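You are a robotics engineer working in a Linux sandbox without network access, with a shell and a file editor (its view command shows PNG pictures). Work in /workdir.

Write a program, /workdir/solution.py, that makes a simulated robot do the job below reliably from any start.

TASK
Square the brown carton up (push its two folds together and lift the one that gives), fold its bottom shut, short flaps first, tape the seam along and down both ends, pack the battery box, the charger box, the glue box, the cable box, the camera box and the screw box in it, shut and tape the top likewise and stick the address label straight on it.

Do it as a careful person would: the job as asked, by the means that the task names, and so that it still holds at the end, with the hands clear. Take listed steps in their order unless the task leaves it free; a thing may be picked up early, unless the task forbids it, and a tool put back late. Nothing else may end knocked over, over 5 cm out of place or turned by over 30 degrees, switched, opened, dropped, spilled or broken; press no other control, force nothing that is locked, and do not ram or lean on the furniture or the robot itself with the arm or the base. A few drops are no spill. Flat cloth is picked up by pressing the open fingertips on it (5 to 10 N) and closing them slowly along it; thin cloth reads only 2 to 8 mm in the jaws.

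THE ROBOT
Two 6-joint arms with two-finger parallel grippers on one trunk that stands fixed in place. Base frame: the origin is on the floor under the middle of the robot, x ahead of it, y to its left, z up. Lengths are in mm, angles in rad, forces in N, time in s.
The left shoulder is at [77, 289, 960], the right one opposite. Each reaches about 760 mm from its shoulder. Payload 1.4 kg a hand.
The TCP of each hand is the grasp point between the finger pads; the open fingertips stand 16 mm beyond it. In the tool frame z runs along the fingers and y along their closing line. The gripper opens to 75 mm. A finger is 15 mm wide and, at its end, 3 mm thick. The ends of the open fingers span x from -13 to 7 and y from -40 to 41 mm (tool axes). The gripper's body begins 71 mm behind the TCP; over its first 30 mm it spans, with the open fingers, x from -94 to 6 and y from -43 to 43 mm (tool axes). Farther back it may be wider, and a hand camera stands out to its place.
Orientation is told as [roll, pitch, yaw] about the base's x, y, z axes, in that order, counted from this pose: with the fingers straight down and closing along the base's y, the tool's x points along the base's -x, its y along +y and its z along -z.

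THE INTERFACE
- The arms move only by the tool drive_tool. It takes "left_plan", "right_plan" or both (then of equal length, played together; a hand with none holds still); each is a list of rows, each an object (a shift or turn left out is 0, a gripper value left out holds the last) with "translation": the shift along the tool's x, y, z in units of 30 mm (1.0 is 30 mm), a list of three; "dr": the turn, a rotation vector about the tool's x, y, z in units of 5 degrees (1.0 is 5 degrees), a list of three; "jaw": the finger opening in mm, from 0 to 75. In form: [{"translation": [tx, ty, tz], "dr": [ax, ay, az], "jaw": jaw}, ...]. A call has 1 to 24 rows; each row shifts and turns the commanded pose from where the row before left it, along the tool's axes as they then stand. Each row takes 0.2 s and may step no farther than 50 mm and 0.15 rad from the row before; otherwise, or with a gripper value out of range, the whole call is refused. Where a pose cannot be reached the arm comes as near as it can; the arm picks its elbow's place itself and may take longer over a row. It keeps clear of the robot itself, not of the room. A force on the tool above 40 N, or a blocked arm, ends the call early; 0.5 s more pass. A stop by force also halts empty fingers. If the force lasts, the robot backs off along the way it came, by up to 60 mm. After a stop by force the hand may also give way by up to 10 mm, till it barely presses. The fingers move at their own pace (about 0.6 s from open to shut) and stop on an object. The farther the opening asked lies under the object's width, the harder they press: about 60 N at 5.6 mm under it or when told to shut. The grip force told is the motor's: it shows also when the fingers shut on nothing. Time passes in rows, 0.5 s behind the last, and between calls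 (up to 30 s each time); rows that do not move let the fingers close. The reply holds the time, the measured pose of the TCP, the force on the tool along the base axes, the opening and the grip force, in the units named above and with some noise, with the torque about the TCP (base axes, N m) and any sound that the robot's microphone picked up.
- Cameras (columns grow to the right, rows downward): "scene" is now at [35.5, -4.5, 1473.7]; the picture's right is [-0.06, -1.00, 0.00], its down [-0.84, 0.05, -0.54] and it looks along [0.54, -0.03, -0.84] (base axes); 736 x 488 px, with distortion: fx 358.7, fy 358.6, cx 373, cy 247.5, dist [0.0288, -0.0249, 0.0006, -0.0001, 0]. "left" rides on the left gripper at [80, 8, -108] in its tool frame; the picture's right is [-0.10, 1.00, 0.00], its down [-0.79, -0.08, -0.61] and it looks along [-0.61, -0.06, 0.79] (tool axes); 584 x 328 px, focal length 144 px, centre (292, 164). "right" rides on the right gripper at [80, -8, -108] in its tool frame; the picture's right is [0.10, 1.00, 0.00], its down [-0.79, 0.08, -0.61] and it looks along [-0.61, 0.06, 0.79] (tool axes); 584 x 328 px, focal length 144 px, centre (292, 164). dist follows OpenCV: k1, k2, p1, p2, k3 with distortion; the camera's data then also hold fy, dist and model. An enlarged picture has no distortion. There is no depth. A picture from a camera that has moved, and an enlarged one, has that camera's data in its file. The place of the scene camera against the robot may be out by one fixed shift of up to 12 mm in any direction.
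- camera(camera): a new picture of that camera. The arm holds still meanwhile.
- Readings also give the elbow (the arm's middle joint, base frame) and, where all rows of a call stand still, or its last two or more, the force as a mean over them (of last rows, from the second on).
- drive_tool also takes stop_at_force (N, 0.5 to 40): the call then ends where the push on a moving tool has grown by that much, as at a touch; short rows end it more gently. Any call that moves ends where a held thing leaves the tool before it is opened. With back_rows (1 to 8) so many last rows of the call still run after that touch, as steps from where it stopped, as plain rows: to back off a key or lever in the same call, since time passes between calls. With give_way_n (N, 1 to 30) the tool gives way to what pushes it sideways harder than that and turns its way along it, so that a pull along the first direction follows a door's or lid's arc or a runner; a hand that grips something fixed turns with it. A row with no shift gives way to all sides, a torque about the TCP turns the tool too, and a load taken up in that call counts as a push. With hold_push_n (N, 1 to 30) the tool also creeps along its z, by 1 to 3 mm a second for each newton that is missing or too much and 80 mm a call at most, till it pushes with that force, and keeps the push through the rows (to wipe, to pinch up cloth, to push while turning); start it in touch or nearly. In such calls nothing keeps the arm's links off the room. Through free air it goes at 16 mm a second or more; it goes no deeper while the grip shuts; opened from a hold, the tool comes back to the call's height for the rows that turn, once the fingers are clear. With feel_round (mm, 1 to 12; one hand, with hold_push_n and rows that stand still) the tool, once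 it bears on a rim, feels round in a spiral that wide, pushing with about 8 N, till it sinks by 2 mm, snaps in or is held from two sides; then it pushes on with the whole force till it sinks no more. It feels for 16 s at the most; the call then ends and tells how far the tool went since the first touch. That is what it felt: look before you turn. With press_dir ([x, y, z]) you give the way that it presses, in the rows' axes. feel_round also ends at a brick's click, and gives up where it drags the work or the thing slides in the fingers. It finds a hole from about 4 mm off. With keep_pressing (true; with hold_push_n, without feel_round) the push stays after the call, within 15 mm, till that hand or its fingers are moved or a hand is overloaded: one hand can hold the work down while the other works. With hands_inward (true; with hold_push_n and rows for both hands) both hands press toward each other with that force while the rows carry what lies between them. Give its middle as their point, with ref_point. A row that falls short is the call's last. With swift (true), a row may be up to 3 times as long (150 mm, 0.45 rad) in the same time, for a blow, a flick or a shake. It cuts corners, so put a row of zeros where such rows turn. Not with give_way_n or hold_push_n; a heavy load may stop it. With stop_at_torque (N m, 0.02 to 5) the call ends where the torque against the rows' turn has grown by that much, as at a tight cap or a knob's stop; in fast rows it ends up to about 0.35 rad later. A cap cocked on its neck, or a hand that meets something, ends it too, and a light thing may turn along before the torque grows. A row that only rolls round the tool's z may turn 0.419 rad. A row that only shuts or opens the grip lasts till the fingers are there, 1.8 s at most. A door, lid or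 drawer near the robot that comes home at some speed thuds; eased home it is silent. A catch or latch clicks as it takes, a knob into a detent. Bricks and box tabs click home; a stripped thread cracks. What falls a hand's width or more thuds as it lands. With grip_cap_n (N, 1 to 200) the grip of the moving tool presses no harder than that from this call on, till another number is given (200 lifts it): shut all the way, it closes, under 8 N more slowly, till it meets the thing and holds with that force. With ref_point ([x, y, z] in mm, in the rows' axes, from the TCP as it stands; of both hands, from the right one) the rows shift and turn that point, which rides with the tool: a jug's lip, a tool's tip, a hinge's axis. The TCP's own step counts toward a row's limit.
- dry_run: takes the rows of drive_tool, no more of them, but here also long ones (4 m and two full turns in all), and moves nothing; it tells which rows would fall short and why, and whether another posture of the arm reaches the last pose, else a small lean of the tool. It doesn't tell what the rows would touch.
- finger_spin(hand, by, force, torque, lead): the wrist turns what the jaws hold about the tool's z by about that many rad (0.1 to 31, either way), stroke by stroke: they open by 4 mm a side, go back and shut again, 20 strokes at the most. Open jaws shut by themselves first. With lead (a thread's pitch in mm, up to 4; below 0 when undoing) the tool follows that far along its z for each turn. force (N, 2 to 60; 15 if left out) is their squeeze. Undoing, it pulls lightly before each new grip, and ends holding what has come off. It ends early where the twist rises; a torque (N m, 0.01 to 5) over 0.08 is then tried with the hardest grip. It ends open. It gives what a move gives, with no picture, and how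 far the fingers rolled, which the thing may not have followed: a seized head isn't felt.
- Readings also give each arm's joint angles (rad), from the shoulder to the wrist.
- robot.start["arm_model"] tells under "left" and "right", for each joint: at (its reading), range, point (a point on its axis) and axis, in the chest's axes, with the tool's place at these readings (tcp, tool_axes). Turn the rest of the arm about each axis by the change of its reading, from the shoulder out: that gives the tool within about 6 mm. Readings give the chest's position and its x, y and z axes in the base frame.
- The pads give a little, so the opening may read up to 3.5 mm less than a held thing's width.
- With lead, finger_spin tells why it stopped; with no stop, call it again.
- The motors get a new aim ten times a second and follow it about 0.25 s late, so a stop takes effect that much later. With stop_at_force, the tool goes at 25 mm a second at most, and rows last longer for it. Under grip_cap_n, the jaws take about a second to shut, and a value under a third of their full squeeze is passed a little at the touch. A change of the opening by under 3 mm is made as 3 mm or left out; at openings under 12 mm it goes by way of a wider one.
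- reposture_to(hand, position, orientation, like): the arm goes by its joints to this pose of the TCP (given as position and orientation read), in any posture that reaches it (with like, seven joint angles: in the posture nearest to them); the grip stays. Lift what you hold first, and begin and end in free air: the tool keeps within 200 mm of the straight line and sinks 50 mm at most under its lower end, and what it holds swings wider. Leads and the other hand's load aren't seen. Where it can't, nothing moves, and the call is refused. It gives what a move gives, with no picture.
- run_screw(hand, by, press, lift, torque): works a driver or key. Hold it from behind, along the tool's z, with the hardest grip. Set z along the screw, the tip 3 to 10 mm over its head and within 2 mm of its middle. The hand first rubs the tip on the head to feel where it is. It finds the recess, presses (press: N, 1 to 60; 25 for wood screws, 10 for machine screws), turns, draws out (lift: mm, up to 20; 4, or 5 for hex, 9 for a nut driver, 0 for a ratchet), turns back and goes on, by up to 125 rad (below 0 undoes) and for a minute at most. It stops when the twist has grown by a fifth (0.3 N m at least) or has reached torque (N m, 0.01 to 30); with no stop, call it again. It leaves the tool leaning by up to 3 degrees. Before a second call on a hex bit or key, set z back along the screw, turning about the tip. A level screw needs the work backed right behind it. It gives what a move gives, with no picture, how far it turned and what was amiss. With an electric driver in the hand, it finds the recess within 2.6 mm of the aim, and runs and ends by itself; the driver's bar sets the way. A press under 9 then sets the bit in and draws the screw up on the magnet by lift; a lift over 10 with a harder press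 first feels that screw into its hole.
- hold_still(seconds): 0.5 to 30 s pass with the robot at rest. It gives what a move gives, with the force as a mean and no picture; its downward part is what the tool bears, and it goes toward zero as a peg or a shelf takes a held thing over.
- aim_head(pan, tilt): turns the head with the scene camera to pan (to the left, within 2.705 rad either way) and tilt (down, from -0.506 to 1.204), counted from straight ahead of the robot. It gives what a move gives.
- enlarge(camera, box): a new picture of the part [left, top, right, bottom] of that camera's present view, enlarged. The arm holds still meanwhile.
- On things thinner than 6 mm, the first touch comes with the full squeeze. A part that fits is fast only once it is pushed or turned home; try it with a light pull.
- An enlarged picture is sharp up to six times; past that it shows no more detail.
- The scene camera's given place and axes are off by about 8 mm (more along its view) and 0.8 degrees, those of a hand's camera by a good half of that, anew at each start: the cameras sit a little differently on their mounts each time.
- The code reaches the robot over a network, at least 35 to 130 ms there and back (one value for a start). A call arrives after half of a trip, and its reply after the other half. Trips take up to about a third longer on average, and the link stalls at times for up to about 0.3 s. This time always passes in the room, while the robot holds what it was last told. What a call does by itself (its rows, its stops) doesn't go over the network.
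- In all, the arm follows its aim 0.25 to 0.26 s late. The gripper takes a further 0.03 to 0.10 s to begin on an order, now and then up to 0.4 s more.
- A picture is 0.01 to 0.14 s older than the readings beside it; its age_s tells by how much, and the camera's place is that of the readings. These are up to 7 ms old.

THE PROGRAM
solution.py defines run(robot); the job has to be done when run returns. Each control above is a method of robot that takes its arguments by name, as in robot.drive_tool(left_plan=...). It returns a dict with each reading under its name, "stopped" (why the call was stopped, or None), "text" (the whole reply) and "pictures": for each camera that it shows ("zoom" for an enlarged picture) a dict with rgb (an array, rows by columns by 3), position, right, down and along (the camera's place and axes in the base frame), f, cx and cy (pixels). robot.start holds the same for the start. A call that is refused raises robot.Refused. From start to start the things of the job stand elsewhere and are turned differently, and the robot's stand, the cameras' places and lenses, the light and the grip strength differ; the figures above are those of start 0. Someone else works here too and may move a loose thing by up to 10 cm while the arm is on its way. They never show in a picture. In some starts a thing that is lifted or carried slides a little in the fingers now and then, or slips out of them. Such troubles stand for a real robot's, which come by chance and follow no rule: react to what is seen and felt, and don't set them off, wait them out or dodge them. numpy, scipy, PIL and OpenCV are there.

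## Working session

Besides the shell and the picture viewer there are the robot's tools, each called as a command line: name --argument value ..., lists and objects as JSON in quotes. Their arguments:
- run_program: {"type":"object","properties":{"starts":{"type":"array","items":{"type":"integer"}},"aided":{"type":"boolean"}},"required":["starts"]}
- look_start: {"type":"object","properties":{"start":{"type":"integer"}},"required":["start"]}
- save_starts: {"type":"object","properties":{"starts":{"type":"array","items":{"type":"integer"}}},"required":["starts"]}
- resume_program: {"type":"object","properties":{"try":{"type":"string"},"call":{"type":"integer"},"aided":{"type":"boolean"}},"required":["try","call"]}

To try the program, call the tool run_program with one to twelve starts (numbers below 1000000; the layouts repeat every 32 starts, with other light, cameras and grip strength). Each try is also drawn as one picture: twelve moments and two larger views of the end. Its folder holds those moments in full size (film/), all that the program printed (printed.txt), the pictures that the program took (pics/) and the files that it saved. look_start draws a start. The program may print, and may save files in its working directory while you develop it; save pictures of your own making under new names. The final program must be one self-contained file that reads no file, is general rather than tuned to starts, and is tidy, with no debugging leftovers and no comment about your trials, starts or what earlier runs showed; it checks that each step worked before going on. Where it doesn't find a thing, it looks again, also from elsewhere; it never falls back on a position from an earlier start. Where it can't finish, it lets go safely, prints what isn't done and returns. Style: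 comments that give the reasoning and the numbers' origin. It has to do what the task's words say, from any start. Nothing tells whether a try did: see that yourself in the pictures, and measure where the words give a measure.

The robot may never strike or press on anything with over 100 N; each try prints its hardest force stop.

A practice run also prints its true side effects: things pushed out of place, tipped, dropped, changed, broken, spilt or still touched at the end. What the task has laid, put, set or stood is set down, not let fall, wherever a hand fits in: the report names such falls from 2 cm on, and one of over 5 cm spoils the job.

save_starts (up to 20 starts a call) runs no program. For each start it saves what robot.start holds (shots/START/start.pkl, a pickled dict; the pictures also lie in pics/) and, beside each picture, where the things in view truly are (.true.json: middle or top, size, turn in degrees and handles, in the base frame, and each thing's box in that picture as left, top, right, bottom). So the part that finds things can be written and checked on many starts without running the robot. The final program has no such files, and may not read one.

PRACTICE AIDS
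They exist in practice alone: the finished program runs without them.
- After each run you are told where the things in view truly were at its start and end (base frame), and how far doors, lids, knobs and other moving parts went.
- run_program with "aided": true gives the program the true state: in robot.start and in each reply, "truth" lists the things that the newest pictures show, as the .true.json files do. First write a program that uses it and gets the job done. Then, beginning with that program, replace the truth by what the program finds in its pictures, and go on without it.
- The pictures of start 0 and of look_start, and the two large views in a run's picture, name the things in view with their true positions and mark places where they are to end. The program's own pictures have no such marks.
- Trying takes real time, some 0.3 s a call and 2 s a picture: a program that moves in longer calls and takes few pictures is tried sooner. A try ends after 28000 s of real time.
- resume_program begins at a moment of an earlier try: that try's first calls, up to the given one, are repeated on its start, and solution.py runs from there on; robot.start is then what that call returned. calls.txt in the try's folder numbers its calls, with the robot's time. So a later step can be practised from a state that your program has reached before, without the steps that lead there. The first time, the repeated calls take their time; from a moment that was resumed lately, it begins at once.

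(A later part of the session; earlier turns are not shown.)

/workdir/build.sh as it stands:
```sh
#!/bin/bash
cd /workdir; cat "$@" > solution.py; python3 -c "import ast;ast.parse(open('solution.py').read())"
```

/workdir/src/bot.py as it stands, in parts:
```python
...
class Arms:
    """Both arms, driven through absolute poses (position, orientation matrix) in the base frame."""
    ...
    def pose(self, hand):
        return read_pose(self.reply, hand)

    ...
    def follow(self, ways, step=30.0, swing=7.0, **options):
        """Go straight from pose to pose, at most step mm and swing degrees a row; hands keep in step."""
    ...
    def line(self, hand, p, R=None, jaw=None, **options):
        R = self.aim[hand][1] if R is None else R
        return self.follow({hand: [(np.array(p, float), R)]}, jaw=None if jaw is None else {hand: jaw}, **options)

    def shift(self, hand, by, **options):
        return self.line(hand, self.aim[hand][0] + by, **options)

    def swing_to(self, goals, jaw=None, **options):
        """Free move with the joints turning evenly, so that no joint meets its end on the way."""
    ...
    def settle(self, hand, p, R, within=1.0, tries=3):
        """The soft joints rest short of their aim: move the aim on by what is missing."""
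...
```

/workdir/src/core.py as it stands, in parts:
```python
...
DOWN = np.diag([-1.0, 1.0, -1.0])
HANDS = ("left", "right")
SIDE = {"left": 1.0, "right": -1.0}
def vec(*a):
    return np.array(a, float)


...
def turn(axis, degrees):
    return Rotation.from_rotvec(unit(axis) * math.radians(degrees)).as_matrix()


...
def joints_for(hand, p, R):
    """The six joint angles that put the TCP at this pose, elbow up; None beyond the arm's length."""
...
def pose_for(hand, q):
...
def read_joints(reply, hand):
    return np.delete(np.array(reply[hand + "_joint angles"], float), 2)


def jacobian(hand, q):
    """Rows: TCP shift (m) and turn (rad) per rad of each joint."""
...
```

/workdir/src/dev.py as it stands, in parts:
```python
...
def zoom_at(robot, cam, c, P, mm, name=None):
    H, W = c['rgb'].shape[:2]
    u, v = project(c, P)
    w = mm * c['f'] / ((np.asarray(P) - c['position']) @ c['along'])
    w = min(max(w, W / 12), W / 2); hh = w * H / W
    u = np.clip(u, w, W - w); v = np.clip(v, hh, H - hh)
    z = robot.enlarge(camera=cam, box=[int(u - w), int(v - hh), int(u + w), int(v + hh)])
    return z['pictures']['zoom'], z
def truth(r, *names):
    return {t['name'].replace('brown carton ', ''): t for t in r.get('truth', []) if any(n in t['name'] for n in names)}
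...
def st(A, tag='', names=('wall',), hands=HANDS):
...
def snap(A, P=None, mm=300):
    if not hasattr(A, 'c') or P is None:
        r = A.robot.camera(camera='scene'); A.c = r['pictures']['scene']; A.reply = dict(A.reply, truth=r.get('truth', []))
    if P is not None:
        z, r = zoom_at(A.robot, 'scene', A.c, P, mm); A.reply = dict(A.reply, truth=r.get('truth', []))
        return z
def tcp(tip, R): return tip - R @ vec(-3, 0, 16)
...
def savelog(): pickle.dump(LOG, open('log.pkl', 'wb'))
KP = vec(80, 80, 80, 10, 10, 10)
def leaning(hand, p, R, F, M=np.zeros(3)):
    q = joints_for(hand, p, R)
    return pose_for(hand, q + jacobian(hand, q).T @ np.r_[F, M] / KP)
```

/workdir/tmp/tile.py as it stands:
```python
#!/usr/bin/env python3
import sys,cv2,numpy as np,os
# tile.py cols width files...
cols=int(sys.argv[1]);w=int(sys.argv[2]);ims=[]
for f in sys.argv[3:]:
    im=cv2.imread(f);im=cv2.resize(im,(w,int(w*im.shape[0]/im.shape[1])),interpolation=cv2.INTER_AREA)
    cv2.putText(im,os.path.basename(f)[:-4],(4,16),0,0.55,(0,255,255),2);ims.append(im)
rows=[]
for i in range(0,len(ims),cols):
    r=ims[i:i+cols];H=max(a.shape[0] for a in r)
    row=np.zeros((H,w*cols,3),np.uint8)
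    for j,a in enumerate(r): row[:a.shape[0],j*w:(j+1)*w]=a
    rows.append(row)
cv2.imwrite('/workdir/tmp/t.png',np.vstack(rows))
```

run_program --starts '[26]' --aided true

```text
start 26: the program ran to its end; ended at 16 s after 13 calls; force stops 0; side effects: order carton is still touched; order carton back is still touched; picture: runs/010_start26/film.png
truly, at the start (base frame, mm): brown carton middle [390.0, -155.0, 742.0], turned -90.0 degrees; battery box middle [256.0, 39.0, 749.0], turned 30.0 degrees; brown carton inside top [345.0, -155.0, 828.0], turned -90.0 degrees; charger box middle [313.0, 295.0, 757.0], turned 63.0 degrees; glue box middle [221.0, 191.0, 753.0], turned -89.0 degrees; cable box middle [287.0, 148.0, 752.0], turned 101.0 degrees; camera box middle [505.0, 207.0, 751.0], turned 126.0 degrees; screw box middle [414.0, 137.0, 750.0], turned -177.0 degrees; address label middle [565.0, 100.0, 815.0], turned -90.0 degrees; brown carton left bottom flap middle [300.0, -120.0, 749.0], turned to 0.0 degrees (shut 90.0, open 0.0); brown carton front bottom flap middle [296.0, -155.0, 742.0], turned to 0.0 degrees (shut 90.0, open 0.0); brown carton left wall middle [390.0, -120.0, 749.0], turned to 2.0 degrees (shut 90.0, open 0.0); brown carton left top flap middle [480.0, -120.0, 749.0], turned to 0.0 degrees (shut 90.0, open 0.0); brown carton front top flap middle [484.0, -155.0, 742.0], turned to 0.0 degrees (shut 90.0, open 0.0); brown carton back bottom flap middle [296.0, -325.0, 752.0], turned to 0.0 degrees (shut 90.0, open 0.0); brown carton back wall middle [390.0, -325.0, 752.0], turned to 178.0 degrees (shut 90.0, open 0.0)
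truly, at the end (base frame, mm): brown carton middle [393.0, -143.0, 744.0], turned -92.0 degrees; battery box middle [256.0, 39.0, 749.0], turned 30.0 degrees; brown carton inside top [348.0, -143.0, 831.0], turned -92.0 degrees; charger box middle [313.0, 295.0, 757.0], turned 63.0 degrees; glue box middle [221.0, 191.0, 753.0], turned -89.0 degrees; cable box middle [287.0, 148.0, 752.0], turned 101.0 degrees; camera box middle [505.0, 207.0, 751.0], turned 126.0 degrees; screw box middle [414.0, 137.0, 750.0], turned -177.0 degrees; address label middle [565.0, 100.0, 815.0], turned -90.0 degrees; brown carton left wall middle [394.0, -108.0, 751.0], turned to 2.0 degrees (shut 90.0, open 0.0); brown carton back wall middle [388.0, -313.0, 752.0], turned to 178.0 degrees (shut 90.0, open 0.0); brown carton left bottom flap middle [304.0, -105.0, 751.0], turned to 0.0 degrees (shut 90.0, open 0.0); brown carton right bottom flap middle [297.0, -345.0, 745.0], turned to -0.0 degrees (shut 90.0, open 0.0); brown carton left top flap middle [484.0, -110.0, 751.0], turned to 0.0 degrees (shut 90.0, open 0.0); brown carton back top flap middle [482.0, -315.0, 752.0], turned to 0.0 degrees (shut 90.0, open 0.0); brown carton back bottom flap middle [295.0, -310.0, 752.0], turned to 0.0 degrees (shut 90.0, open 0.0)
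truly, parts that move: brown carton left bottom flap turns from 90 (shut) to 0 (open) degrees: 0 at the start, 0 to 0 on the way, 0 at the end; brown carton front bottom flap turns from 90 (shut) to 0 (open) degrees: 0 at the start, 0 to 0 on the way, -0 at the end; brown carton left wall turns from 90 (shut) to 0 (open) degrees: 2 at the start, 2 to 2 on the way, 2 at the end; brown carton left top flap turns from 90 (shut) to 0 (open) degrees: 0 at the start, 0 to 0 on the way, 0 at the end; brown carton front top flap turns from 90 (shut) to 0 (open) degrees: 0 at the start, 0 to 0 on the way, 0 at the end; brown carton back bottom flap turns from 90 (shut) to 0 (open) degrees: 0 at the start, 0 to 0 on the way, 0 at the end; brown carton back wall turns from 90 (shut) to 0 (open) degrees: 178 at the start, 178 to 178 on the way, 178 at the end; brown carton back top flap turns from 90 (shut) to 0 (open) degrees: 0 at the start, 0 to 0 on the way, 0 at the end
down t=6 l:p[391 -12 756] lag[-1  0 -7] F[-1  1  1] w0.0 r:p[ 390 -463  761] lag[-3  3 -7] F[-2  0  2] w0.0 |left wall 2|back wall 178
3 t=7 l:p[390 -14 755] lag[ -6  -8 -13] F[-3  6  6] w0.0 r:p[ 384 -443  756] lag[-1 10  2] F[ 5 -3 -1] w0.0 |inside [349.0, -143.0, 830.0] -91.0 |left wall 2|back wall 178
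[-34.49   0.     0.17] [1.6  0.92 0.  ]
6 t=8 l:p[390 -15 756] lag[ -4 -18  -7] F[0 9 7] w0.0 r:p[ 384 -442  756] lag[-5 24  2] F[ 5 -7 -2] w0.0 |inside [348.0, -143.0, 830.0] -92.0 |left wall 2|back wall 178
[-34.32   0.     0.29] [1.72 0.92 0.  ]
10 t=9 l:p[390 -15 756] lag[ -3 -30   1] F[-2 12  7] w0.0 r:p[ 383 -440  756] lag[-10  41   3] F[ 2 -8 -1] w0.0 |inside [348.0, -143.0, 830.0] -92.0 |left wall 2|back wall 178
[-34.38   0.11   0.29] [1.89 0.86 0.  ]
15 t=11 l:p[390 -16 757] lag[ -2 -45  12] F[-4 17  6] w0.0 r:p[ 384 -438  756] lag[-18  63   6] F[  2 -15  -1] w0.0 |inside [349.0, -143.0, 830.0] -92.0 |left wall 2|back wall 178
[-34.38   0.17   0.23] [ 2.06  0.86 -0.17]
20 t=12 l:p[390 -17 757] lag[ -2 -60  24] F[-2 19  7] w0.0 r:p[ 383 -436  756] lag[-26  85  11] F[  1 -17   0] w0.0 |inside [348.0, -143.0, 830.0] -92.0 |left wall 2|back wall 178
[-34.61   0.17   0.11] [ 2.41  0.92 -0.17]
25 t=13 l:p[389 -18 758] lag[ -3 -74  36] F[-1 22  7] w0.0 r:p[ 383 -435  756] lag[-34 106  17] F[  2 -23  -1] w0.0 |inside [348.0, -143.0, 830.0] -92.0 |left wall 2|back wall 178
[-34.66   0.17   0.  ] [ 2.58  1.03 -0.23]
30 t=15 l:p[389 -19 758] lag[ -5 -87  48] F[-2 27  8] w0.0 r:p[ 383 -433  756] lag[-41 125  26] F[  3 -27  -2] w0.0 |inside [348.0, -143.0, 830.0] -92.0 |left wall 2|back wall 178
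[-34.78   0.11   0.  ] [ 2.92  0.97 -0.23]
35 t=16 l:p[389 -20 759] lag[ -8 -99  61] F[-2 31  8] w0.0 r:p[ 382 -430  756] lag[-48 143  35] F[  1 -31  -1] w0.0 |inside [348.0, -143.0, 831.0] -92.0 |left wall 2|back wall 178
[-35.01   0.11  -0.11] [ 3.21  1.2  -0.4 ]
```

```bash
cd /workdir
cat > tmp/e3.py <<'E'
def frame(A):
    t=truth(A.reply,'inside')['inside'];K=turn(Z,t['yaw']+90)
    o=np.array(t['top'])+K@vec(45,0,0);o[2]=0
    return o,K
def run(robot):
    A=Arms(robot)
    A.swing_to({'left':(vec(390,50,900),DOWN),'right':(vec(390,-465,900),DOWN)},jaw={'left':0,'right':0})
    C=vec(390,-200,800)
    snap(A,C,350)
    for tl,tr,zl,zr in [(12,12,740,740),(0,0,740,740),(0,25,740,740),(35,25,740,751),(55,25,740,751),(55,55,740,748),(25,25,745,740),(25,25,740,747)]:
        o,K=frame(A)
        RL=K@turn(X,-tl)@DOWN; RR=K@turn(X,tr)@DOWN
        P=lambda y,z:o+K@vec(0,y,z)
        A.follow({'left':[(tcp(P(140,780),RL),RL)],'right':[(tcp(P(-310,780),RR),RR)]})
        A.follow({'left':[(tcp(P(138,zl),RL),RL)],'right':[(tcp(P(-308,zr),RR),RR)]},step=10)
        A.settle('left',tcp(P(138,zl),RL),RL,tries=2);A.settle('right',tcp(P(-308,zr),RR),RR,tries=2)
        print('combo',tl,tr,zl,zr)
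        for F in (5,15,30):
            ok=A.follow({'left':[leaning('left',tcp(P(123,zl),RL),RL,K@vec(0,-F,0))],'right':[leaning('right',tcp(P(-293,zr),RR),RR,K@vec(0,F,F*0.02))]},step=8)
            opened=truth(A.reply,'back wall')['back wall']['now']<177.5
            if F==30 or opened or not ok: st(A,F,('wall','inside'))
            if opened or not ok: break
        if opened:
            snap(A,C,350);break
        o,K=frame(A)
        A.follow({'left':[(tcp(P(135,zl+5),RL),RL)],'right':[(tcp(P(-305,zr+5),RR),RR)]},step=15)
    o,K=frame(A);P=lambda y,z:o+K@vec(0,y,z)
    A.follow({'left':[(P(170,850),DOWN)],'right':[(P(-310,850),DOWN)]},jaw={'left':75,'right':75})
    R=turn(Y,-15)@DOWN
    A.line('right',P(-290,785)+K@vec(-90,0,0),R)
    c=robot.camera(camera='right')['pictures']['right']
    zoom_at(robot,'right',c,P(-290,748)+K@vec(-50,0,0),40)
    A.line('left',P(120,785)+K@vec(-90,0,0),R)
    c=robot.camera(camera='left')['pictures']['left']
    zoom_at(robot,'left',c,P(120,745)+K@vec(-50,0,0),40)
    savelog()
E
./build.sh src/core.py src/bot.py src/dev.py tmp/e3.py; python3 tmp/mock.py 26 2>&1| grep -E '!!|Error'
```

```text
!!! call 34 right row 3 unreachable [ 387. -476.  785.] [-0.68  1.35  0.72  1.7   0.94 -0.89]
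!!! call 35 right row 0 unreachable [ 387. -478.  783.] [-0.7   1.34  1.36 -1.96 -0.9   2.17]
!!! call 36 right row 0 unreachable [ 387. -470.  759.] [-0.69  1.63  0.34  1.93  0.88 -0.97]
!!! call 37 right row 0 unreachable [ 388. -438.  769.] [-0.65  1.51  0.62  1.84  0.82 -0.93]
!!! call 38 right row 0 unreachable [ 392. -407.  788.] [-0.61  1.52  0.63  1.94  0.73 -0.9 ]
!!! call 39 right row 0 unreachable [ 397. -386.  806.] [-0.57  1.55  0.61  2.04  0.66 -0.87]
!!! call 40 right row 0 unreachable [ 387. -473.  769.] [-0.68  1.37  0.75  1.65  0.94 -0.89]
```

run_program --starts '[26]' --aided true

```text
start 26: the program crashed; ended at 39 s after 28 calls; force stops 0; side effects: order carton back is still touched; picture: runs/011_start26/film.png
truly, at the start (base frame, mm): brown carton middle [390.0, -155.0, 742.0], turned -90.0 degrees; battery box middle [256.0, 39.0, 749.0], turned 30.0 degrees; brown carton inside top [345.0, -155.0, 828.0], turned -90.0 degrees; charger box middle [313.0, 295.0, 757.0], turned 63.0 degrees; glue box middle [221.0, 191.0, 753.0], turned -89.0 degrees; cable box middle [287.0, 148.0, 752.0], turned 101.0 degrees; camera box middle [505.0, 207.0, 751.0], turned 126.0 degrees; screw box middle [414.0, 137.0, 750.0], turned -177.0 degrees; address label middle [565.0, 100.0, 815.0], turned -90.0 degrees; brown carton left bottom flap middle [300.0, -120.0, 749.0], turned to 0.0 degrees (shut 90.0, open 0.0); brown carton front bottom flap middle [296.0, -155.0, 742.0], turned to 0.0 degrees (shut 90.0, open 0.0); brown carton left wall middle [390.0, -120.0, 749.0], turned to 2.0 degrees (shut 90.0, open 0.0); brown carton left top flap middle [480.0, -120.0, 749.0], turned to 0.0 degrees (shut 90.0, open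 0.0); brown carton front top flap middle [484.0, -155.0, 742.0], turned to 0.0 degrees (shut 90.0, open 0.0); brown carton back bottom flap middle [296.0, -325.0, 752.0], turned to 0.0 degrees (shut 90.0, open 0.0); brown carton back wall middle [390.0, -325.0, 752.0], turned to 178.0 degrees (shut 90.0, open 0.0)
truly, at the end (base frame, mm): brown carton middle [413.0, -204.0, 746.0], turned -103.0 degrees; battery box middle [256.0, 39.0, 749.0], turned 30.0 degrees; brown carton inside top [369.0, -197.0, 833.0], turned -103.0 degrees; charger box middle [313.0, 295.0, 757.0], turned 63.0 degrees; glue box middle [221.0, 191.0, 753.0], turned -89.0 degrees; cable box middle [287.0, 148.0, 752.0], turned 101.0 degrees; camera box middle [505.0, 207.0, 751.0], turned 126.0 degrees; screw box middle [414.0, 137.0, 750.0], turned -177.0 degrees; address label middle [565.0, 100.0, 815.0], turned -90.0 degrees; brown carton left wall middle [421.0, -170.0, 754.0], turned to 2.0 degrees (shut 90.0, open 0.0); brown carton right wall middle [365.0, -404.0, 742.0], turned to 2.0 degrees (shut 90.0, open 0.0); brown carton left bottom flap middle [334.0, -149.0, 754.0], turned to 0.0 degrees (shut 90.0, open 0.0); brown carton left top flap middle [509.0, -191.0, 754.0], turned to 0.0 degrees (shut 90.0, open 0.0); brown carton back wall middle [373.0, -370.0, 750.0], turned to 178.0 degrees (shut 90.0, open 0.0); brown carton right bottom flap middle [278.0, -383.0, 742.0], turned to 0.1 degrees (shut 90.0, open 0.0); brown carton front bottom flap middle [322.0, -182.0, 746.0], turned to 0.0 degrees (shut 90.0, open 0.0)
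truly, parts that move: brown carton left bottom flap turns from 90 (shut) to 0 (open) degrees: 0 at the start, 0 to 0 on the way, 0 at the end; brown carton front bottom flap turns from 90 (shut) to 0 (open) degrees: 0 at the start, 0 to 0 on the way, 0 at the end; brown carton left wall turns from 90 (shut) to 0 (open) degrees: 2 at the start, 2 to 2 on the way, 2 at the end; brown carton left top flap turns from 90 (shut) to 0 (open) degrees: 0 at the start, 0 to 0 on the way, 0 at the end; brown carton front top flap turns from 90 (shut) to 0 (open) degrees: 0 at the start, 0 to 0.1 on the way, 0.1 at the end; brown carton back bottom flap turns from 90 (shut) to 0 (open) degrees: 0 at the start, 0 to 0.1 on the way, 0.1 at the end; brown carton back wall turns from 90 (shut) to 0 (open) degrees: 178 at the start, 178 to 178 on the way, 178 at the end; brown carton back top flap turns from 90 (shut) to 0 (open) degrees: 0 at the start, 0 to 0.1 on the way, 0.1 at the end
combo 12 12 740 740
   cut short: stopped in row 13 (left hand): the arm was blocked (hand on something outside); the commanded pose is now the measured one
30 t=16 l:p[378 -21 758] lag[0 0 0] F[-1  0 -1] w0.0 r:p[ 385 -456  755] lag[0 0 0] F[1 0 0] w0.0 |inside [347.0, -151.0, 828.0] -91.0 |left wall 2|back wall 178
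combo 0 0 740 740
30 t=31 l:p[ 398 -206  844] lag[-11   1  -4] F[ 2 -1 -1] w0.0 r:p[ 348 -294  788] lag[ -5  -9 -12] F[-2  0  1] w0.0 |inside [375.0, -183.0, 828.0] -105.0 |back wall 178|left wall 2
   cut short: row 8 (row 8: the arm can't take that pose from this posture; short by 13.0 mm and 0.052 rad)
   cut short: row 1 (row 1: the arm can't take that pose from this posture; short by 19.0 mm and 0.105 rad)
   cut short: row 1 (row 1: the arm can't take that pose from this posture; short by 4.0 mm and 0.017 rad)
   cut short: row 1 (row 1: the arm can't take that pose from this posture; short by 18.0 mm and 0.087 rad)
   cut short: row 1 (row 1: the arm can't take that pose from this posture; short by 19.0 mm and 0.087 rad)
combo 0 25 740 740
Traceback (most recent call last):
  File "solution.py", line 300, in run
    ok=A.follow({'left':[leaning('left',tcp(P(123,zl),RL),RL,K@vec(0,-F,0))],'right':[leaning('right',tcp(P(-293,zr),RR),RR,K@vec(0,F,F*0.02))]},step=8)
                         ~~~~~~~^^^^^^^^^^^^^^^^^^^^^^^^^^^^^^^^^^^^^^^^^^^
  File "solution.py", line 281, in leaning
    return pose_for(hand, q + jacobian(hand, q).T @ np.r_[F, M] / KP)
                              ~~~~~~~~^^^^^^^^^
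  File "solution.py", line 115, in jacobian
    p, R = pose_for(hand, q)
           ~~~~~~~~^^^^^^^^^
  File "solution.py", line 96, in pose_for
    A = from_rotvec(s * q[0] * Z)
                        ~^^^
TypeError: 'NoneType' object is not subscriptable
```

```bash
cd /workdir
cat > tmp/e3.py <<'E'
def frame(A):
    t=truth(A.reply,'inside')['inside'];K=turn(Z,t['yaw']+90)
    o=np.array(t['top'])+K@vec(45,0,0);o[2]=0
    return o,K
def run(robot):
    A=Arms(robot)
    C=vec(390,-200,800)
    RL=turn(Y,-12)@turn(X,-30)@turn(Z,-90)@DOWN; RR=turn(X,25)@DOWN
    tl=lambda p:p-RL@vec(3,0,16)
    A.swing_to({'left':(tl(vec(235,-165,800)),RL),'right':(tcp(vec(390,-465,830),RR),RR)},jaw={'left':0,'right':0})
    snap(A,C,350)
    A.line('left',tl(vec(235,-165,755)));A.settle('left',tl(vec(235,-165,755)),RL)
    A.line('left',*leaning('left',tl(vec(235,-165,738)),RL,vec(0,0,-4)),step=5);st(A,'table')
    z=(A.pose('left')[0]+RL@vec(3,0,16))[2];print(z)
    A.settle('left',tl(vec(235,-165,z+6)),RL,tries=4);st(A,'up')
    A.settle('left',tl(vec(260,-165,z+6)),RL,tries=3);st(A,'in',('wall','inside'))
    p=A.pose('left')[0]
    A.line('left',*leaning('left',p-vec(0,0,3),RL,vec(0,0,-10)),step=5);st(A,'press',('wall','inside'));print((A.pose('left')[0]+RL@vec(3,0,16))[2]-z)
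    snap(A,vec(260,-165,750),100)
    o,K=frame(A);P=lambda y,z:o+K@vec(0,y,z)
    A.line('right',tcp(P(-305,738),RR),RR,step=10)
    A.line('right',*leaning('right',tcp(P(-293,740),RR),RR,vec(0,5,0)),step=10);st(A,'in',('wall','inside'))
    for th in [5,10,15,20,30,40,50,60,70,80,90,100]:
        t=math.radians(th)
        fold=P(-120-172*math.cos(t),744+172*math.sin(t))
        tip=fold+RR[:,2]*min(8+th/3,25)
        A.line('right',*leaning('right',tcp(tip,RR),RR,vec(0,4,2*math.cos(t))),step=8);st(A,th,('wall','inside'))
        if th in (30,100): snap(A,C,350)
    A.shift('right',vec(0,-80,0),step=5);st(A,'rel',('wall','inside'))
    for i in range(2):
        A.reply=robot.hold_still(seconds=3);st(A,'wait',('wall','inside'))
    snap(A,C,350)
    savelog()
E
./build.sh src/core.py src/bot.py src/dev.py tmp/e3.py; python3 tmp/mock.py 26 2>&1| grep -E '!!|Error'
```

```text
(no output)
```

run_program --starts '[26]' --aided true

```text
start 26: the program ran to its end; ended at 49 s after 37 calls; force stops 0; side effects: none; picture: runs/012_start26/film.png
truly, at the start (base frame, mm): brown carton middle [390.0, -155.0, 742.0], turned -90.0 degrees; battery box middle [256.0, 39.0, 749.0], turned 30.0 degrees; brown carton inside top [345.0, -155.0, 828.0], turned -90.0 degrees; charger box middle [313.0, 295.0, 757.0], turned 63.0 degrees; glue box middle [221.0, 191.0, 753.0], turned -89.0 degrees; cable box middle [287.0, 148.0, 752.0], turned 101.0 degrees; camera box middle [505.0, 207.0, 751.0], turned 126.0 degrees; screw box middle [414.0, 137.0, 750.0], turned -177.0 degrees; address label middle [565.0, 100.0, 815.0], turned -90.0 degrees; brown carton left bottom flap middle [300.0, -120.0, 749.0], turned to 0.0 degrees (shut 90.0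, open 0.0); brown carton front bottom flap middle [296.0, -155.0, 742.0], turned to 0.0 degrees (shut 90.0, open 0.0); brown carton left wall middle [390.0, -120.0, 749.0], turned to 2.0 degrees (shut 90.0, open 0.0); brown carton left top flap middle [480.0, -120.0, 749.0], turned to 0.0 degrees (shut 90.0, open 0.0); brown carton front top flap middle [484.0, -155.0, 742.0], turned to 0.0 degrees (shut 90.0, open 0.0); brown carton back bottom flap middle [296.0, -325.0, 752.0], turned to 0.0 degrees (shut 90.0, open 0.0); brown carton back wall middle [390.0, -325.0, 752.0], turned to 178.0 degrees (shut 90.0, open 0.0)
truly, at the end (base frame, mm): brown carton middle [410.0, -116.0, 742.0], turned -91.0 degrees; battery box middle [256.0, 39.0, 749.0], turned 30.0 degrees; brown carton inside top [366.0, -116.0, 828.0], turned -91.0 degrees; charger box middle [313.0, 295.0, 757.0], turned 63.0 degrees; glue box middle [221.0, 191.0, 753.0], turned -89.0 degrees; cable box middle [287.0, 148.0, 752.0], turned 101.0 degrees; camera box middle [505.0, 207.0, 751.0], turned 126.0 degrees; screw box middle [414.0, 137.0, 750.0], turned -177.0 degrees; address label middle [565.0, 100.0, 815.0], turned -90.0 degrees; brown carton front bottom flap middle [316.0, -115.0, 742.0], turned to 0.1 degrees (shut 90.0, open 0.0); brown carton left bottom flap middle [321.0, -80.0, 749.0], turned to 0.0 degrees (shut 90.0, open 0.0); brown carton back bottom flap middle [315.0, -285.0, 751.0], turned to 0.2 degrees (shut 90.0, open 0.0); brown carton back wall middle [409.0, -286.0, 752.0], turned to 178.0 degrees (shut 90.0, open 0.0); brown carton left wall middle [411.0, -81.0, 749.0], turned to 2.0 degrees (shut 90.0, open 0.0); brown carton back top flap middle [502.0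, -287.0, 751.0], turned to 0.2 degrees (shut 90.0, open 0.0); brown carton front top flap middle [504.0, -117.0, 742.0], turned to -0.0 degrees (shut 90.0, open 0.0)
truly, parts that move: brown carton left bottom flap turns from 90 (shut) to 0 (open) degrees: 0 at the start, 0 to 1 on the way, 0 at the end; brown carton front bottom flap turns from 90 (shut) to 0 (open) degrees: 0 at the start, -0.2 to 0.1 on the way, 0.1 at the end; brown carton left wall turns from 90 (shut) to 0 (open) degrees: 2 at the start, 2 to 14.4 on the way, 2 at the end; brown carton left top flap turns from 90 (shut) to 0 (open) degrees: 0 at the start, 0 to 0 on the way, 0 at the end; brown carton front top flap turns from 90 (shut) to 0 (open) degrees: 0 at the start, 0 to 0 on the way, -0 at the end; brown carton back bottom flap turns from 90 (shut) to 0 (open) degrees: 0 at the start, 0 to 0.2 on the way, 0.2 at the end; brown carton back wall turns from 90 (shut) to 0 (open) degrees: 178 at the start, 165.6 to 178 on the way, 178 at the end; brown carton back top flap turns from 90 (shut) to 0 (open) degrees: 0 at the start, 0 to 0.2 on the way, 0.2 at the end
all 177|left wall 3
10 t=25 l:p[ 266 -162  756] lag[-23  43 -43] F[-4  6 19] w0.0 r:p[ 399 -460  766] lag[-8 31 22] F[ 3 -9 -2] w0.0 |inside [359.0, -158.0, 829.0] -91.0 |back wall 174|left wall 6
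15 t=26 l:p[ 266 -162  756] lag[-23  42 -43] F[-4  6 20] w0.0 r:p[ 401 -457  781] lag[-9 32 20] F[ 4 -9 -2] w0.0 |inside [360.0, -157.0, 829.0] -90.0 |back wall 168|left wall 12
20 t=27 l:p[ 266 -162  756] lag[-24  42 -43] F[-3  5 18] w0.0 r:p[ 402 -454  791] lag[-11  34  23] F[ 2 -8 -3] w0.0 |inside [360.0, -157.0, 829.0] -90.0 |back wall 166|left wall 14
30 t=28 l:p[ 266 -162  753] lag[-23  43 -40] F[-4  7 22] w0.0 r:p[ 399 -410  825] lag[-7  4 13] F[ 5 -1  0] w0.0 |inside [366.0, -116.0, 828.0] -91.0 |back wall 178|left wall 2
40 t=30 l:p[ 266 -162  753] lag[-23  43 -40] F[-4  6 20] w0.0 r:p[ 394 -391  847] lag[-2  3 12] F[ 2 -2 -1] w0.0 |inside [366.0, -116.0, 828.0] -91.0 |back wall 178|left wall 2
50 t=31 l:p[ 266 -162  753] lag[-23  43 -41] F[-3  6 19] w0.0 r:p[ 395 -369  866] lag[-2  3 10] F[ 5 -3 -1] w0.0 |inside [366.0, -116.0, 828.0] -91.0 |back wall 178|left wall 2
60 t=32 l:p[ 266 -162  753] lag[-23  43 -41] F[-3  6 19] w0.0 r:p[ 398 -345  883] lag[-4  2  9] F[ 3 -1 -1] w0.0 |inside [366.0, -116.0, 828.0] -91.0 |back wall 178|left wall 2
70 t=34 l:p[ 266 -162  753] lag[-23  43 -41] F[-4  6 18] w0.0 r:p[ 394 -318  896] lag[0 2 8] F[ 4 -2  0] w0.0 |inside [366.0, -116.0, 828.0] -91.0 |back wall 178|left wall 2
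80 t=35 l:p[ 266 -162  753] lag[-23  43 -41] F[-4  6 20] w0.0 r:p[ 396 -289  904] lag[0 1 7] F[ 5 -2  1] w0.0 |inside [366.0, -116.0, 828.0] -91.0 |back wall 178|left wall 2
90 t=36 l:p[ 266 -162  753] lag[-23  43 -41] F[-4  6 20] w0.0 r:p[ 398 -260  907] lag[-1  1  5] F[4 0 1] w0.0 |inside [366.0, -116.0, 828.0] -91.0 |back wall 178|left wall 2
100 t=38 l:p[ 266 -162  753] lag[-23  43 -41] F[-4  6 19] w0.0 r:p[ 399 -231  904] lag[-1  1  5] F[ 3 -1  0] w0.0 |inside [366.0, -116.0, 828.0] -91.0 |back wall 178|left wall 2
rel t=42 l:p[ 266 -162  753] lag[-23  43 -41] F[-3  6 19] w0.0 r:p[ 400 -305  909] lag[-2 -5  0] F[-5  1  0] w0.0 |inside [366.0, -116.0, 828.0] -91.0 |back wall 178|left wall 2
wait t=45 l:p[ 266 -162  753] lag[-23  43 -41] F[-3  6 19] w0.0 r:p[ 400 -306  909] lag[-3 -5  0] F[-3  1  0] w0.0 |inside [366.0, -116.0, 828.0] -91.0 |back wall 178|left wall 2
wait t=49 l:p[ 266 -162  753] lag[-23  43 -41] F[-2  6 19] w0.0 r:p[ 400 -306  909] lag[-3 -4  0] F[-3  2 -1] w0.0 |inside [366.0, -116.0, 828.0] -91.0 |back wall 178|left wall 2
```

```bash
cd /workdir; head -9 runs/012_start26/printed.txt | cut -c1-190; tmp/tile.py 2 600 $(ls runs/012_start26/pics/*zoom.png | head -3| tail -2)
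```

```text
   cut short: row 13 (row 13: the arm would meet the robot's body; short by 14.0 mm and 0.07 rad)
table t=9 l:p[ 232 -153  756] lag[ -8  11 -21] F[-3  4 10] w0.0 r:p[ 385 -473  850] lag[0 0 1] F[-2  3  1] w0.0 |left wall 2|back wall 178
740.7791678647188
   cut short: row 1 (row 1: the arm would meet the robot's body; short by 3.0 mm and 0.017 rad)
up t=12 l:p[ 232 -154  757] lag[  2 -16  16] F[-2  5  7] w0.0 r:p[ 385 -473  850] lag[0 0 1] F[-2  2  0] w0.0 |left wall 2|back wall 178
in t=15 l:p[ 264 -165  761] lag[ 1 -7 23] F[0 0 0] w0.0 r:p[ 385 -474  850] lag[0 0 1] F[-2  2  0] w0.0 |inside [359.0, -158.0, 829.0] -91.0 |left wall 2|back wall 178
press t=19 l:p[ 265 -162  756] lag[-22  43 -43] F[-4  7 20] w0.0 r:p[ 385 -474  850] lag[0 0 1] F[-2  1  0] w0.0 |inside [359.0, -158.0, 829.0] -91.0 |left wall 2|back wall 178
0.10000000000002274
in t=23 l:p[ 265 -162  756] lag[-22  43 -43] F[-5  6 20] w0.0 r:p[ 396 -462  751] lag[-6 29  9] F[ 1 -8  1] w0.0 |inside [359.0, -158.0, 829.0] -91.0 |back wall 178|left wall 2
```

View /workdir/tmp/t.png

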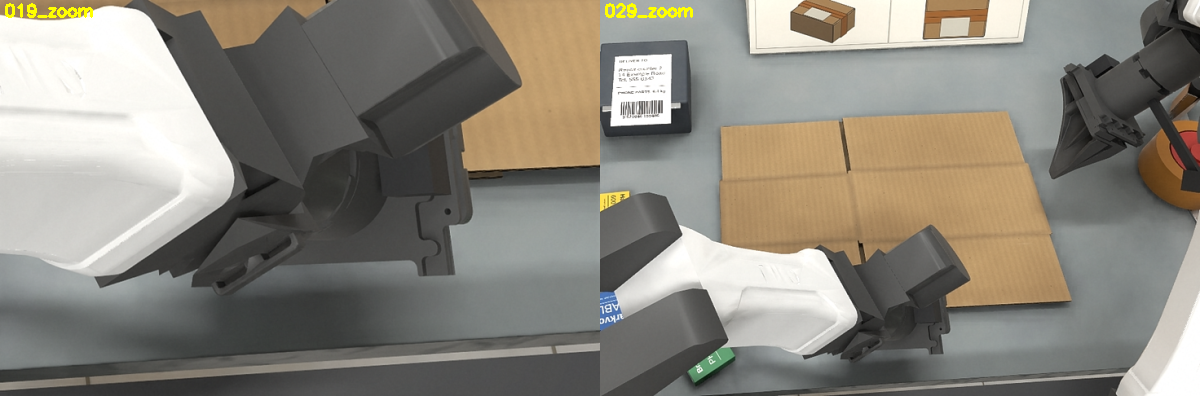

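```bash
cd /workdir
cat > tmp/e4.py <<'E'
def run(robot):
    A=Arms(robot);rng=np.random.default_rng(0)
    A.swing_to({'left':(vec(380,330,930),DOWN),'right':(vec(380,-300,930),DOWN)},jaw={'left':0,'right':0})
    for k in range(5):
        q0={h:joints_for(h,vec(rng.uniform(330,480),SIDE[h]*rng.uniform(200,350),rng.uniform(900,960)),turn(Y,-rng.uniform(5,50))@DOWN) for h in HANDS}
        A.swing_to({h:pose_for(h,q0[h]) for h in HANDS})
        for i in range(12):
            amp=[0.06,0.03,0.015][i%3]
            A.follow({h:[pose_for(h,q0[h]+rng.uniform(-amp,amp,6))] for h in HANDS},step=[30,5][k%2])
    savelog()
E
./build.sh src/core.py src/bot.py src/dev.py tmp/e4.py; python3 tmp/mock.py 25 2>&1| grep -E '!!|Error'
```

```text
(no output)
```

run_program --starts '[25]'

```text
start 25: the program ran to its end; ended at 85 s after 66 calls; force stops 0; side effects: none; picture: runs/013_start25/film.png
truly, at the start (base frame, mm): battery box middle [387.0, 116.0, 749.0], turned -144.0 degrees; brown carton inside top [445.0, -105.0, 828.0], turned -90.0 degrees; charger box middle [601.0, 267.0, 757.0], turned 140.0 degrees; glue box middle [444.0, 211.0, 753.0], turned -178.0 degrees; cable box middle [515.0, 85.0, 752.0], turned -2.0 degrees; camera box middle [432.0, 336.0, 751.0], turned -15.0 degrees; screw box middle [550.0, 158.0, 750.0], turned -67.0 degrees; address label middle [665.0, 150.0, 815.0], turned -90.0 degrees; brown carton left bottom flap middle [400.0, -70.0, 749.0], turned to 0.0 degrees (shut 90.0, open 0.0); brown carton front bottom flap middle [396.0, -105.0, 742.0], turned to 0.0 degrees (shut 90.0, open 0.0); brown carton left wall middle [490.0, -70.0, 749.0], turned to 2.0 degrees (shut 90.0, open 0.0); brown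 carton back bottom flap middle [396.0, -275.0, 752.0], turned to 0.0 degrees (shut 90.0, open 0.0); brown carton back wall middle [490.0, -275.0, 752.0], turned to 178.0 degrees (shut 90.0, open 0.0); brown carton left top flap middle [580.0, -70.0, 749.0], turned to 0.0 degrees (shut 90.0, open 0.0); brown carton front top flap middle [584.0, -105.0, 742.0], turned to 0.0 degrees (shut 90.0, open 0.0); brown carton back top flap middle [584.0, -275.0, 752.0], turned to 0.0 degrees (shut 90.0, open 0.0)
truly, at the end (base frame, mm): battery box middle [387.0, 116.0, 749.0], turned -144.0 degrees; brown carton inside top [445.0, -105.0, 828.0], turned -90.0 degrees; charger box middle [601.0, 267.0, 757.0], turned 140.0 degrees; glue box middle [444.0, 211.0, 753.0], turned -178.0 degrees; cable box middle [515.0, 85.0, 752.0], turned -2.0 degrees; camera box middle [432.0, 336.0, 751.0], turned -15.0 degrees; screw box middle [550.0, 158.0, 750.0], turned -67.0 degrees; address label middle [665.0, 150.0, 815.0], turned -90.0 degrees; brown carton back bottom flap middle [396.0, -275.0, 752.0], turned to 0.0 degrees (shut 90.0, open 0.0); brown carton back wall middle [490.0, -275.0, 752.0], turned to 178.0 degrees (shut 90.0, open 0.0); brown carton front bottom flap middle [396.0, -105.0, 742.0], turned to 0.0 degrees (shut 90.0, open 0.0); brown carton left bottom flap middle [400.0, -70.0, 749.0], turned to 0.0 degrees (shut 90.0, open 0.0); brown carton back top flap middle [584.0, -275.0, 752.0], turned to 0.0 degrees (shut 90.0, open 0.0); brown carton left wall middle [490.0, -70.0, 749.0], turned to 2.0 degrees (shut 90.0, open 0.0); brown carton front top flap middle [584.0, -105.0, 742.0], turned to 0.0 degrees (shut 90.0, open 0.0); brown carton left top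 flap middle [580.0, -70.0, 749.0], turned to 0.0 degrees (shut 90.0, open 0.0)
truly, parts that move: brown carton left bottom flap turns from 90 (shut) to 0 (open) degrees: 0 at the start, 0 to 0 on the way, 0 at the end; brown carton front bottom flap turns from 90 (shut) to 0 (open) degrees: 0 at the start, 0 to 0 on the way, 0 at the end; brown carton left wall turns from 90 (shut) to 0 (open) degrees: 2 at the start, 2 to 2 on the way, 2 at the end; brown carton back bottom flap turns from 90 (shut) to 0 (open) degrees: 0 at the start, 0 to 0 on the way, 0 at the end; brown carton back wall turns from 90 (shut) to 0 (open) degrees: 178 at the start, 178 to 178 on the way, 178 at the end; brown carton left top flap turns from 90 (shut) to 0 (open) degrees: 0 at the start, 0 to 0 on the way, 0 at the end; brown carton front top flap turns from 90 (shut) to 0 (open) degrees: 0 at the start, 0 to 0 on the way, 0 at the end; brown carton back top flap turns from 90 (shut) to 0 (open) degrees: 0 at the start, 0 to 0 on the way, 0 at the end
```

```bash
cd /workdir; cat > tmp/fr.py <<'E'
import sys,pickle;sys.path.insert(0,'src')
from core import *
np.set_printoptions(precision=2,suppress=True,linewidth=200)
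L=pickle.load(open(sys.argv[1],'rb'))
KP=vec(80,80,80,10,10,10)
for h in HANDS:
    Q=np.array([read_joints(r,h) for a,r,ok in L]);C=np.array([joints_for(h,*a[h]) for a,r,ok in L])
    lag=(C-Q)[1:];dq=np.diff(Q,axis=0);dc=np.diff(C,axis=0)
    T=np.array([jacobian(h,read_joints(r,h)).T@np.r_[r[h+'_contact_force'],r[h+'_moment']] for a,r,ok in L])[1:]
    for j in range(6):
        up=dq[:,j]>0.004;dn=dq[:,j]<-0.004
        k=np.polyfit(lag[:,j],T[:,j],1)
        print(h,j,'up %.1f+-%.1f dn %.1f+-%.1f mrad'%(1e3*lag[up,j].mean(),1e3*lag[up,j].std(),1e3*lag[dn,j].mean(),1e3*lag[dn,j].std()),'k',k,'res',np.std(T[:,j]-np.polyval(k,lag[:,j])).round(2))
    if h=='right':
        for i in range(0,28): print((1e3*dc[i]).round(),(1e3*lag[i]).round())
E
python3 tmp/fr.py runs/013_start25/log.pkl
```

```text
left 0 up 2.5+-3.8 dn -5.1+-4.0 mrad k [-13.94  -0.07] res 0.2
left 1 up 10.3+-4.2 dn -10.4+-4.3 mrad k [-6.85  0.01] res 0.36
left 2 up 3.2+-5.5 dn -11.5+-5.8 mrad k [-56.27  -0.22] res 0.64
left 3 up 10.5+-5.6 dn -6.7+-5.8 mrad k [-9.45 -0.02] res 0.53
left 4 up 4.4+-4.0 dn -10.9+-4.9 mrad k [-0.79  0.03] res 0.11
left 5 up 6.1+-3.3 dn -4.7+-3.6 mrad k [-4.08 -0.01] res 0.05
right 0 up 5.1+-3.0 dn -6.2+-2.4 mrad k [-20.27  -0.01] res 0.21
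right 1 up 8.6+-5.8 dn -19.8+-4.6 mrad k [-3.81 -0.03] res 0.5
right 2 up 12.9+-4.2 dn -5.6+-4.4 mrad k [-74.61   0.24] res 0.75
right 3 up 2.4+-4.6 dn -12.7+-5.2 mrad k [12.83 -0.02] res 0.69
right 4 up 9.5+-3.7 dn -7.2+-3.4 mrad k [-0.68 -0.  ] res 0.11
right 5 up 5.8+-2.8 dn -7.5+-3.1 mrad k [-2.9  0. ] res 0.05
[-113. -292.  429. -794.  -69.  -90.] [ -7. -18.  12. -13.  -9.  -6.]
[ 28. -39.  44.   5. -24.  -9.] [  0. -18.  13.  -6. -15. -10.]
[  2.  68. -32.   4.  35.   3.] [  3.   8. -12.   0.  10.  -2.]
[-17. -33.  -9. -14.  -8.   2.] [ -6. -17. -11. -13.   3.  -0.]
[ 21. -27.  43. -48. -22. -37.] [  7. -12.  15. -12.  -5.  -6.]
[-59.  36. -57.  63.   2.  68.] [-5.  8. -4.  5. -2.  9.]
[ 25.  -7.  16.   5.  31. -28.] [11.  3. 10.  9.  7. -5.]
[ 25.  54. -50.  13.  38.  57.] [ 8.  6. -8.  3. 12.  4.]
[ -2. -33.  45. -44. -33. -31.] [  4. -15.  13. -11.  -5.  -8.]
[-20. -33.   8.   2. -10. -25.] [ -5. -16.  13.  -9.  -8.  -7.]
[ 52.  22. -36. -16.  39. -33.] [  8.   4. -10. -14.   7.  -7.]
[-69. -13.  48.  39. -19.  25.] [-4. -9. 13.  4. -5.  4.]
[ -1.  15. -22.   2. -42.   4.] [-1.  6. -9.  6. -7.  5.]
[ 312.  567. -958.  899.  109.  277.] [  3.  18. -14.   8.   7.   7.]
[-28.  44.  46.   1. -19.  59.] [-4. 13.  6. -1. -4.  6.]
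[ 53. -29. -24. -16.  -3. -49.] [  6. -14.   5. -14.  -7.  -9.]
[-35. -14. -21.   3.  36.  -8.] [ -4. -26.   3.  -4.  11.  -9.]
[ 30. -37.   9.  25.  41. -53.] [  7. -27.  11.   3.  14.  -9.]
[-45.  30.  13. -14. -31.  67.] [-4.  2.  6. -9. -7.  7.]
[ 25.  -4. -17.  -4. -18. -17.] [  5.  -1.   0. -13.  -7.  -3.]
[ -1.  69. -43.  61.  30.  -1.] [ 6.  9. -1.  4. 10. -2.]
[ -6. -69.  68. -39. -37.  -2.] [ -0. -30.  23. -21. -10.  -3.]
[ 16.   2. -34. -19.   2.  -7.] [  9. -21.  -7. -12.  -0.  -4.]
[30. 66. 45. -7. 56. 68.] [ 8. 12. 13. -8. 18. 10.]
[-51. -42. -37. -15. -64. -82.] [ -5. -23.  -4. -11.  -8. -10.]
[18. -6.  8. 27. -7. 32.] [  5. -17.   2.  -3.  -8.   3.]
[ -71. -254.  549. -579.   35.  -80.] [ -7. -22.  17. -15.  10. -10.]
[-37.  44.   8.  -2.  48. -50.] [ -9.  16.  11. -12.   6. -10.]
```

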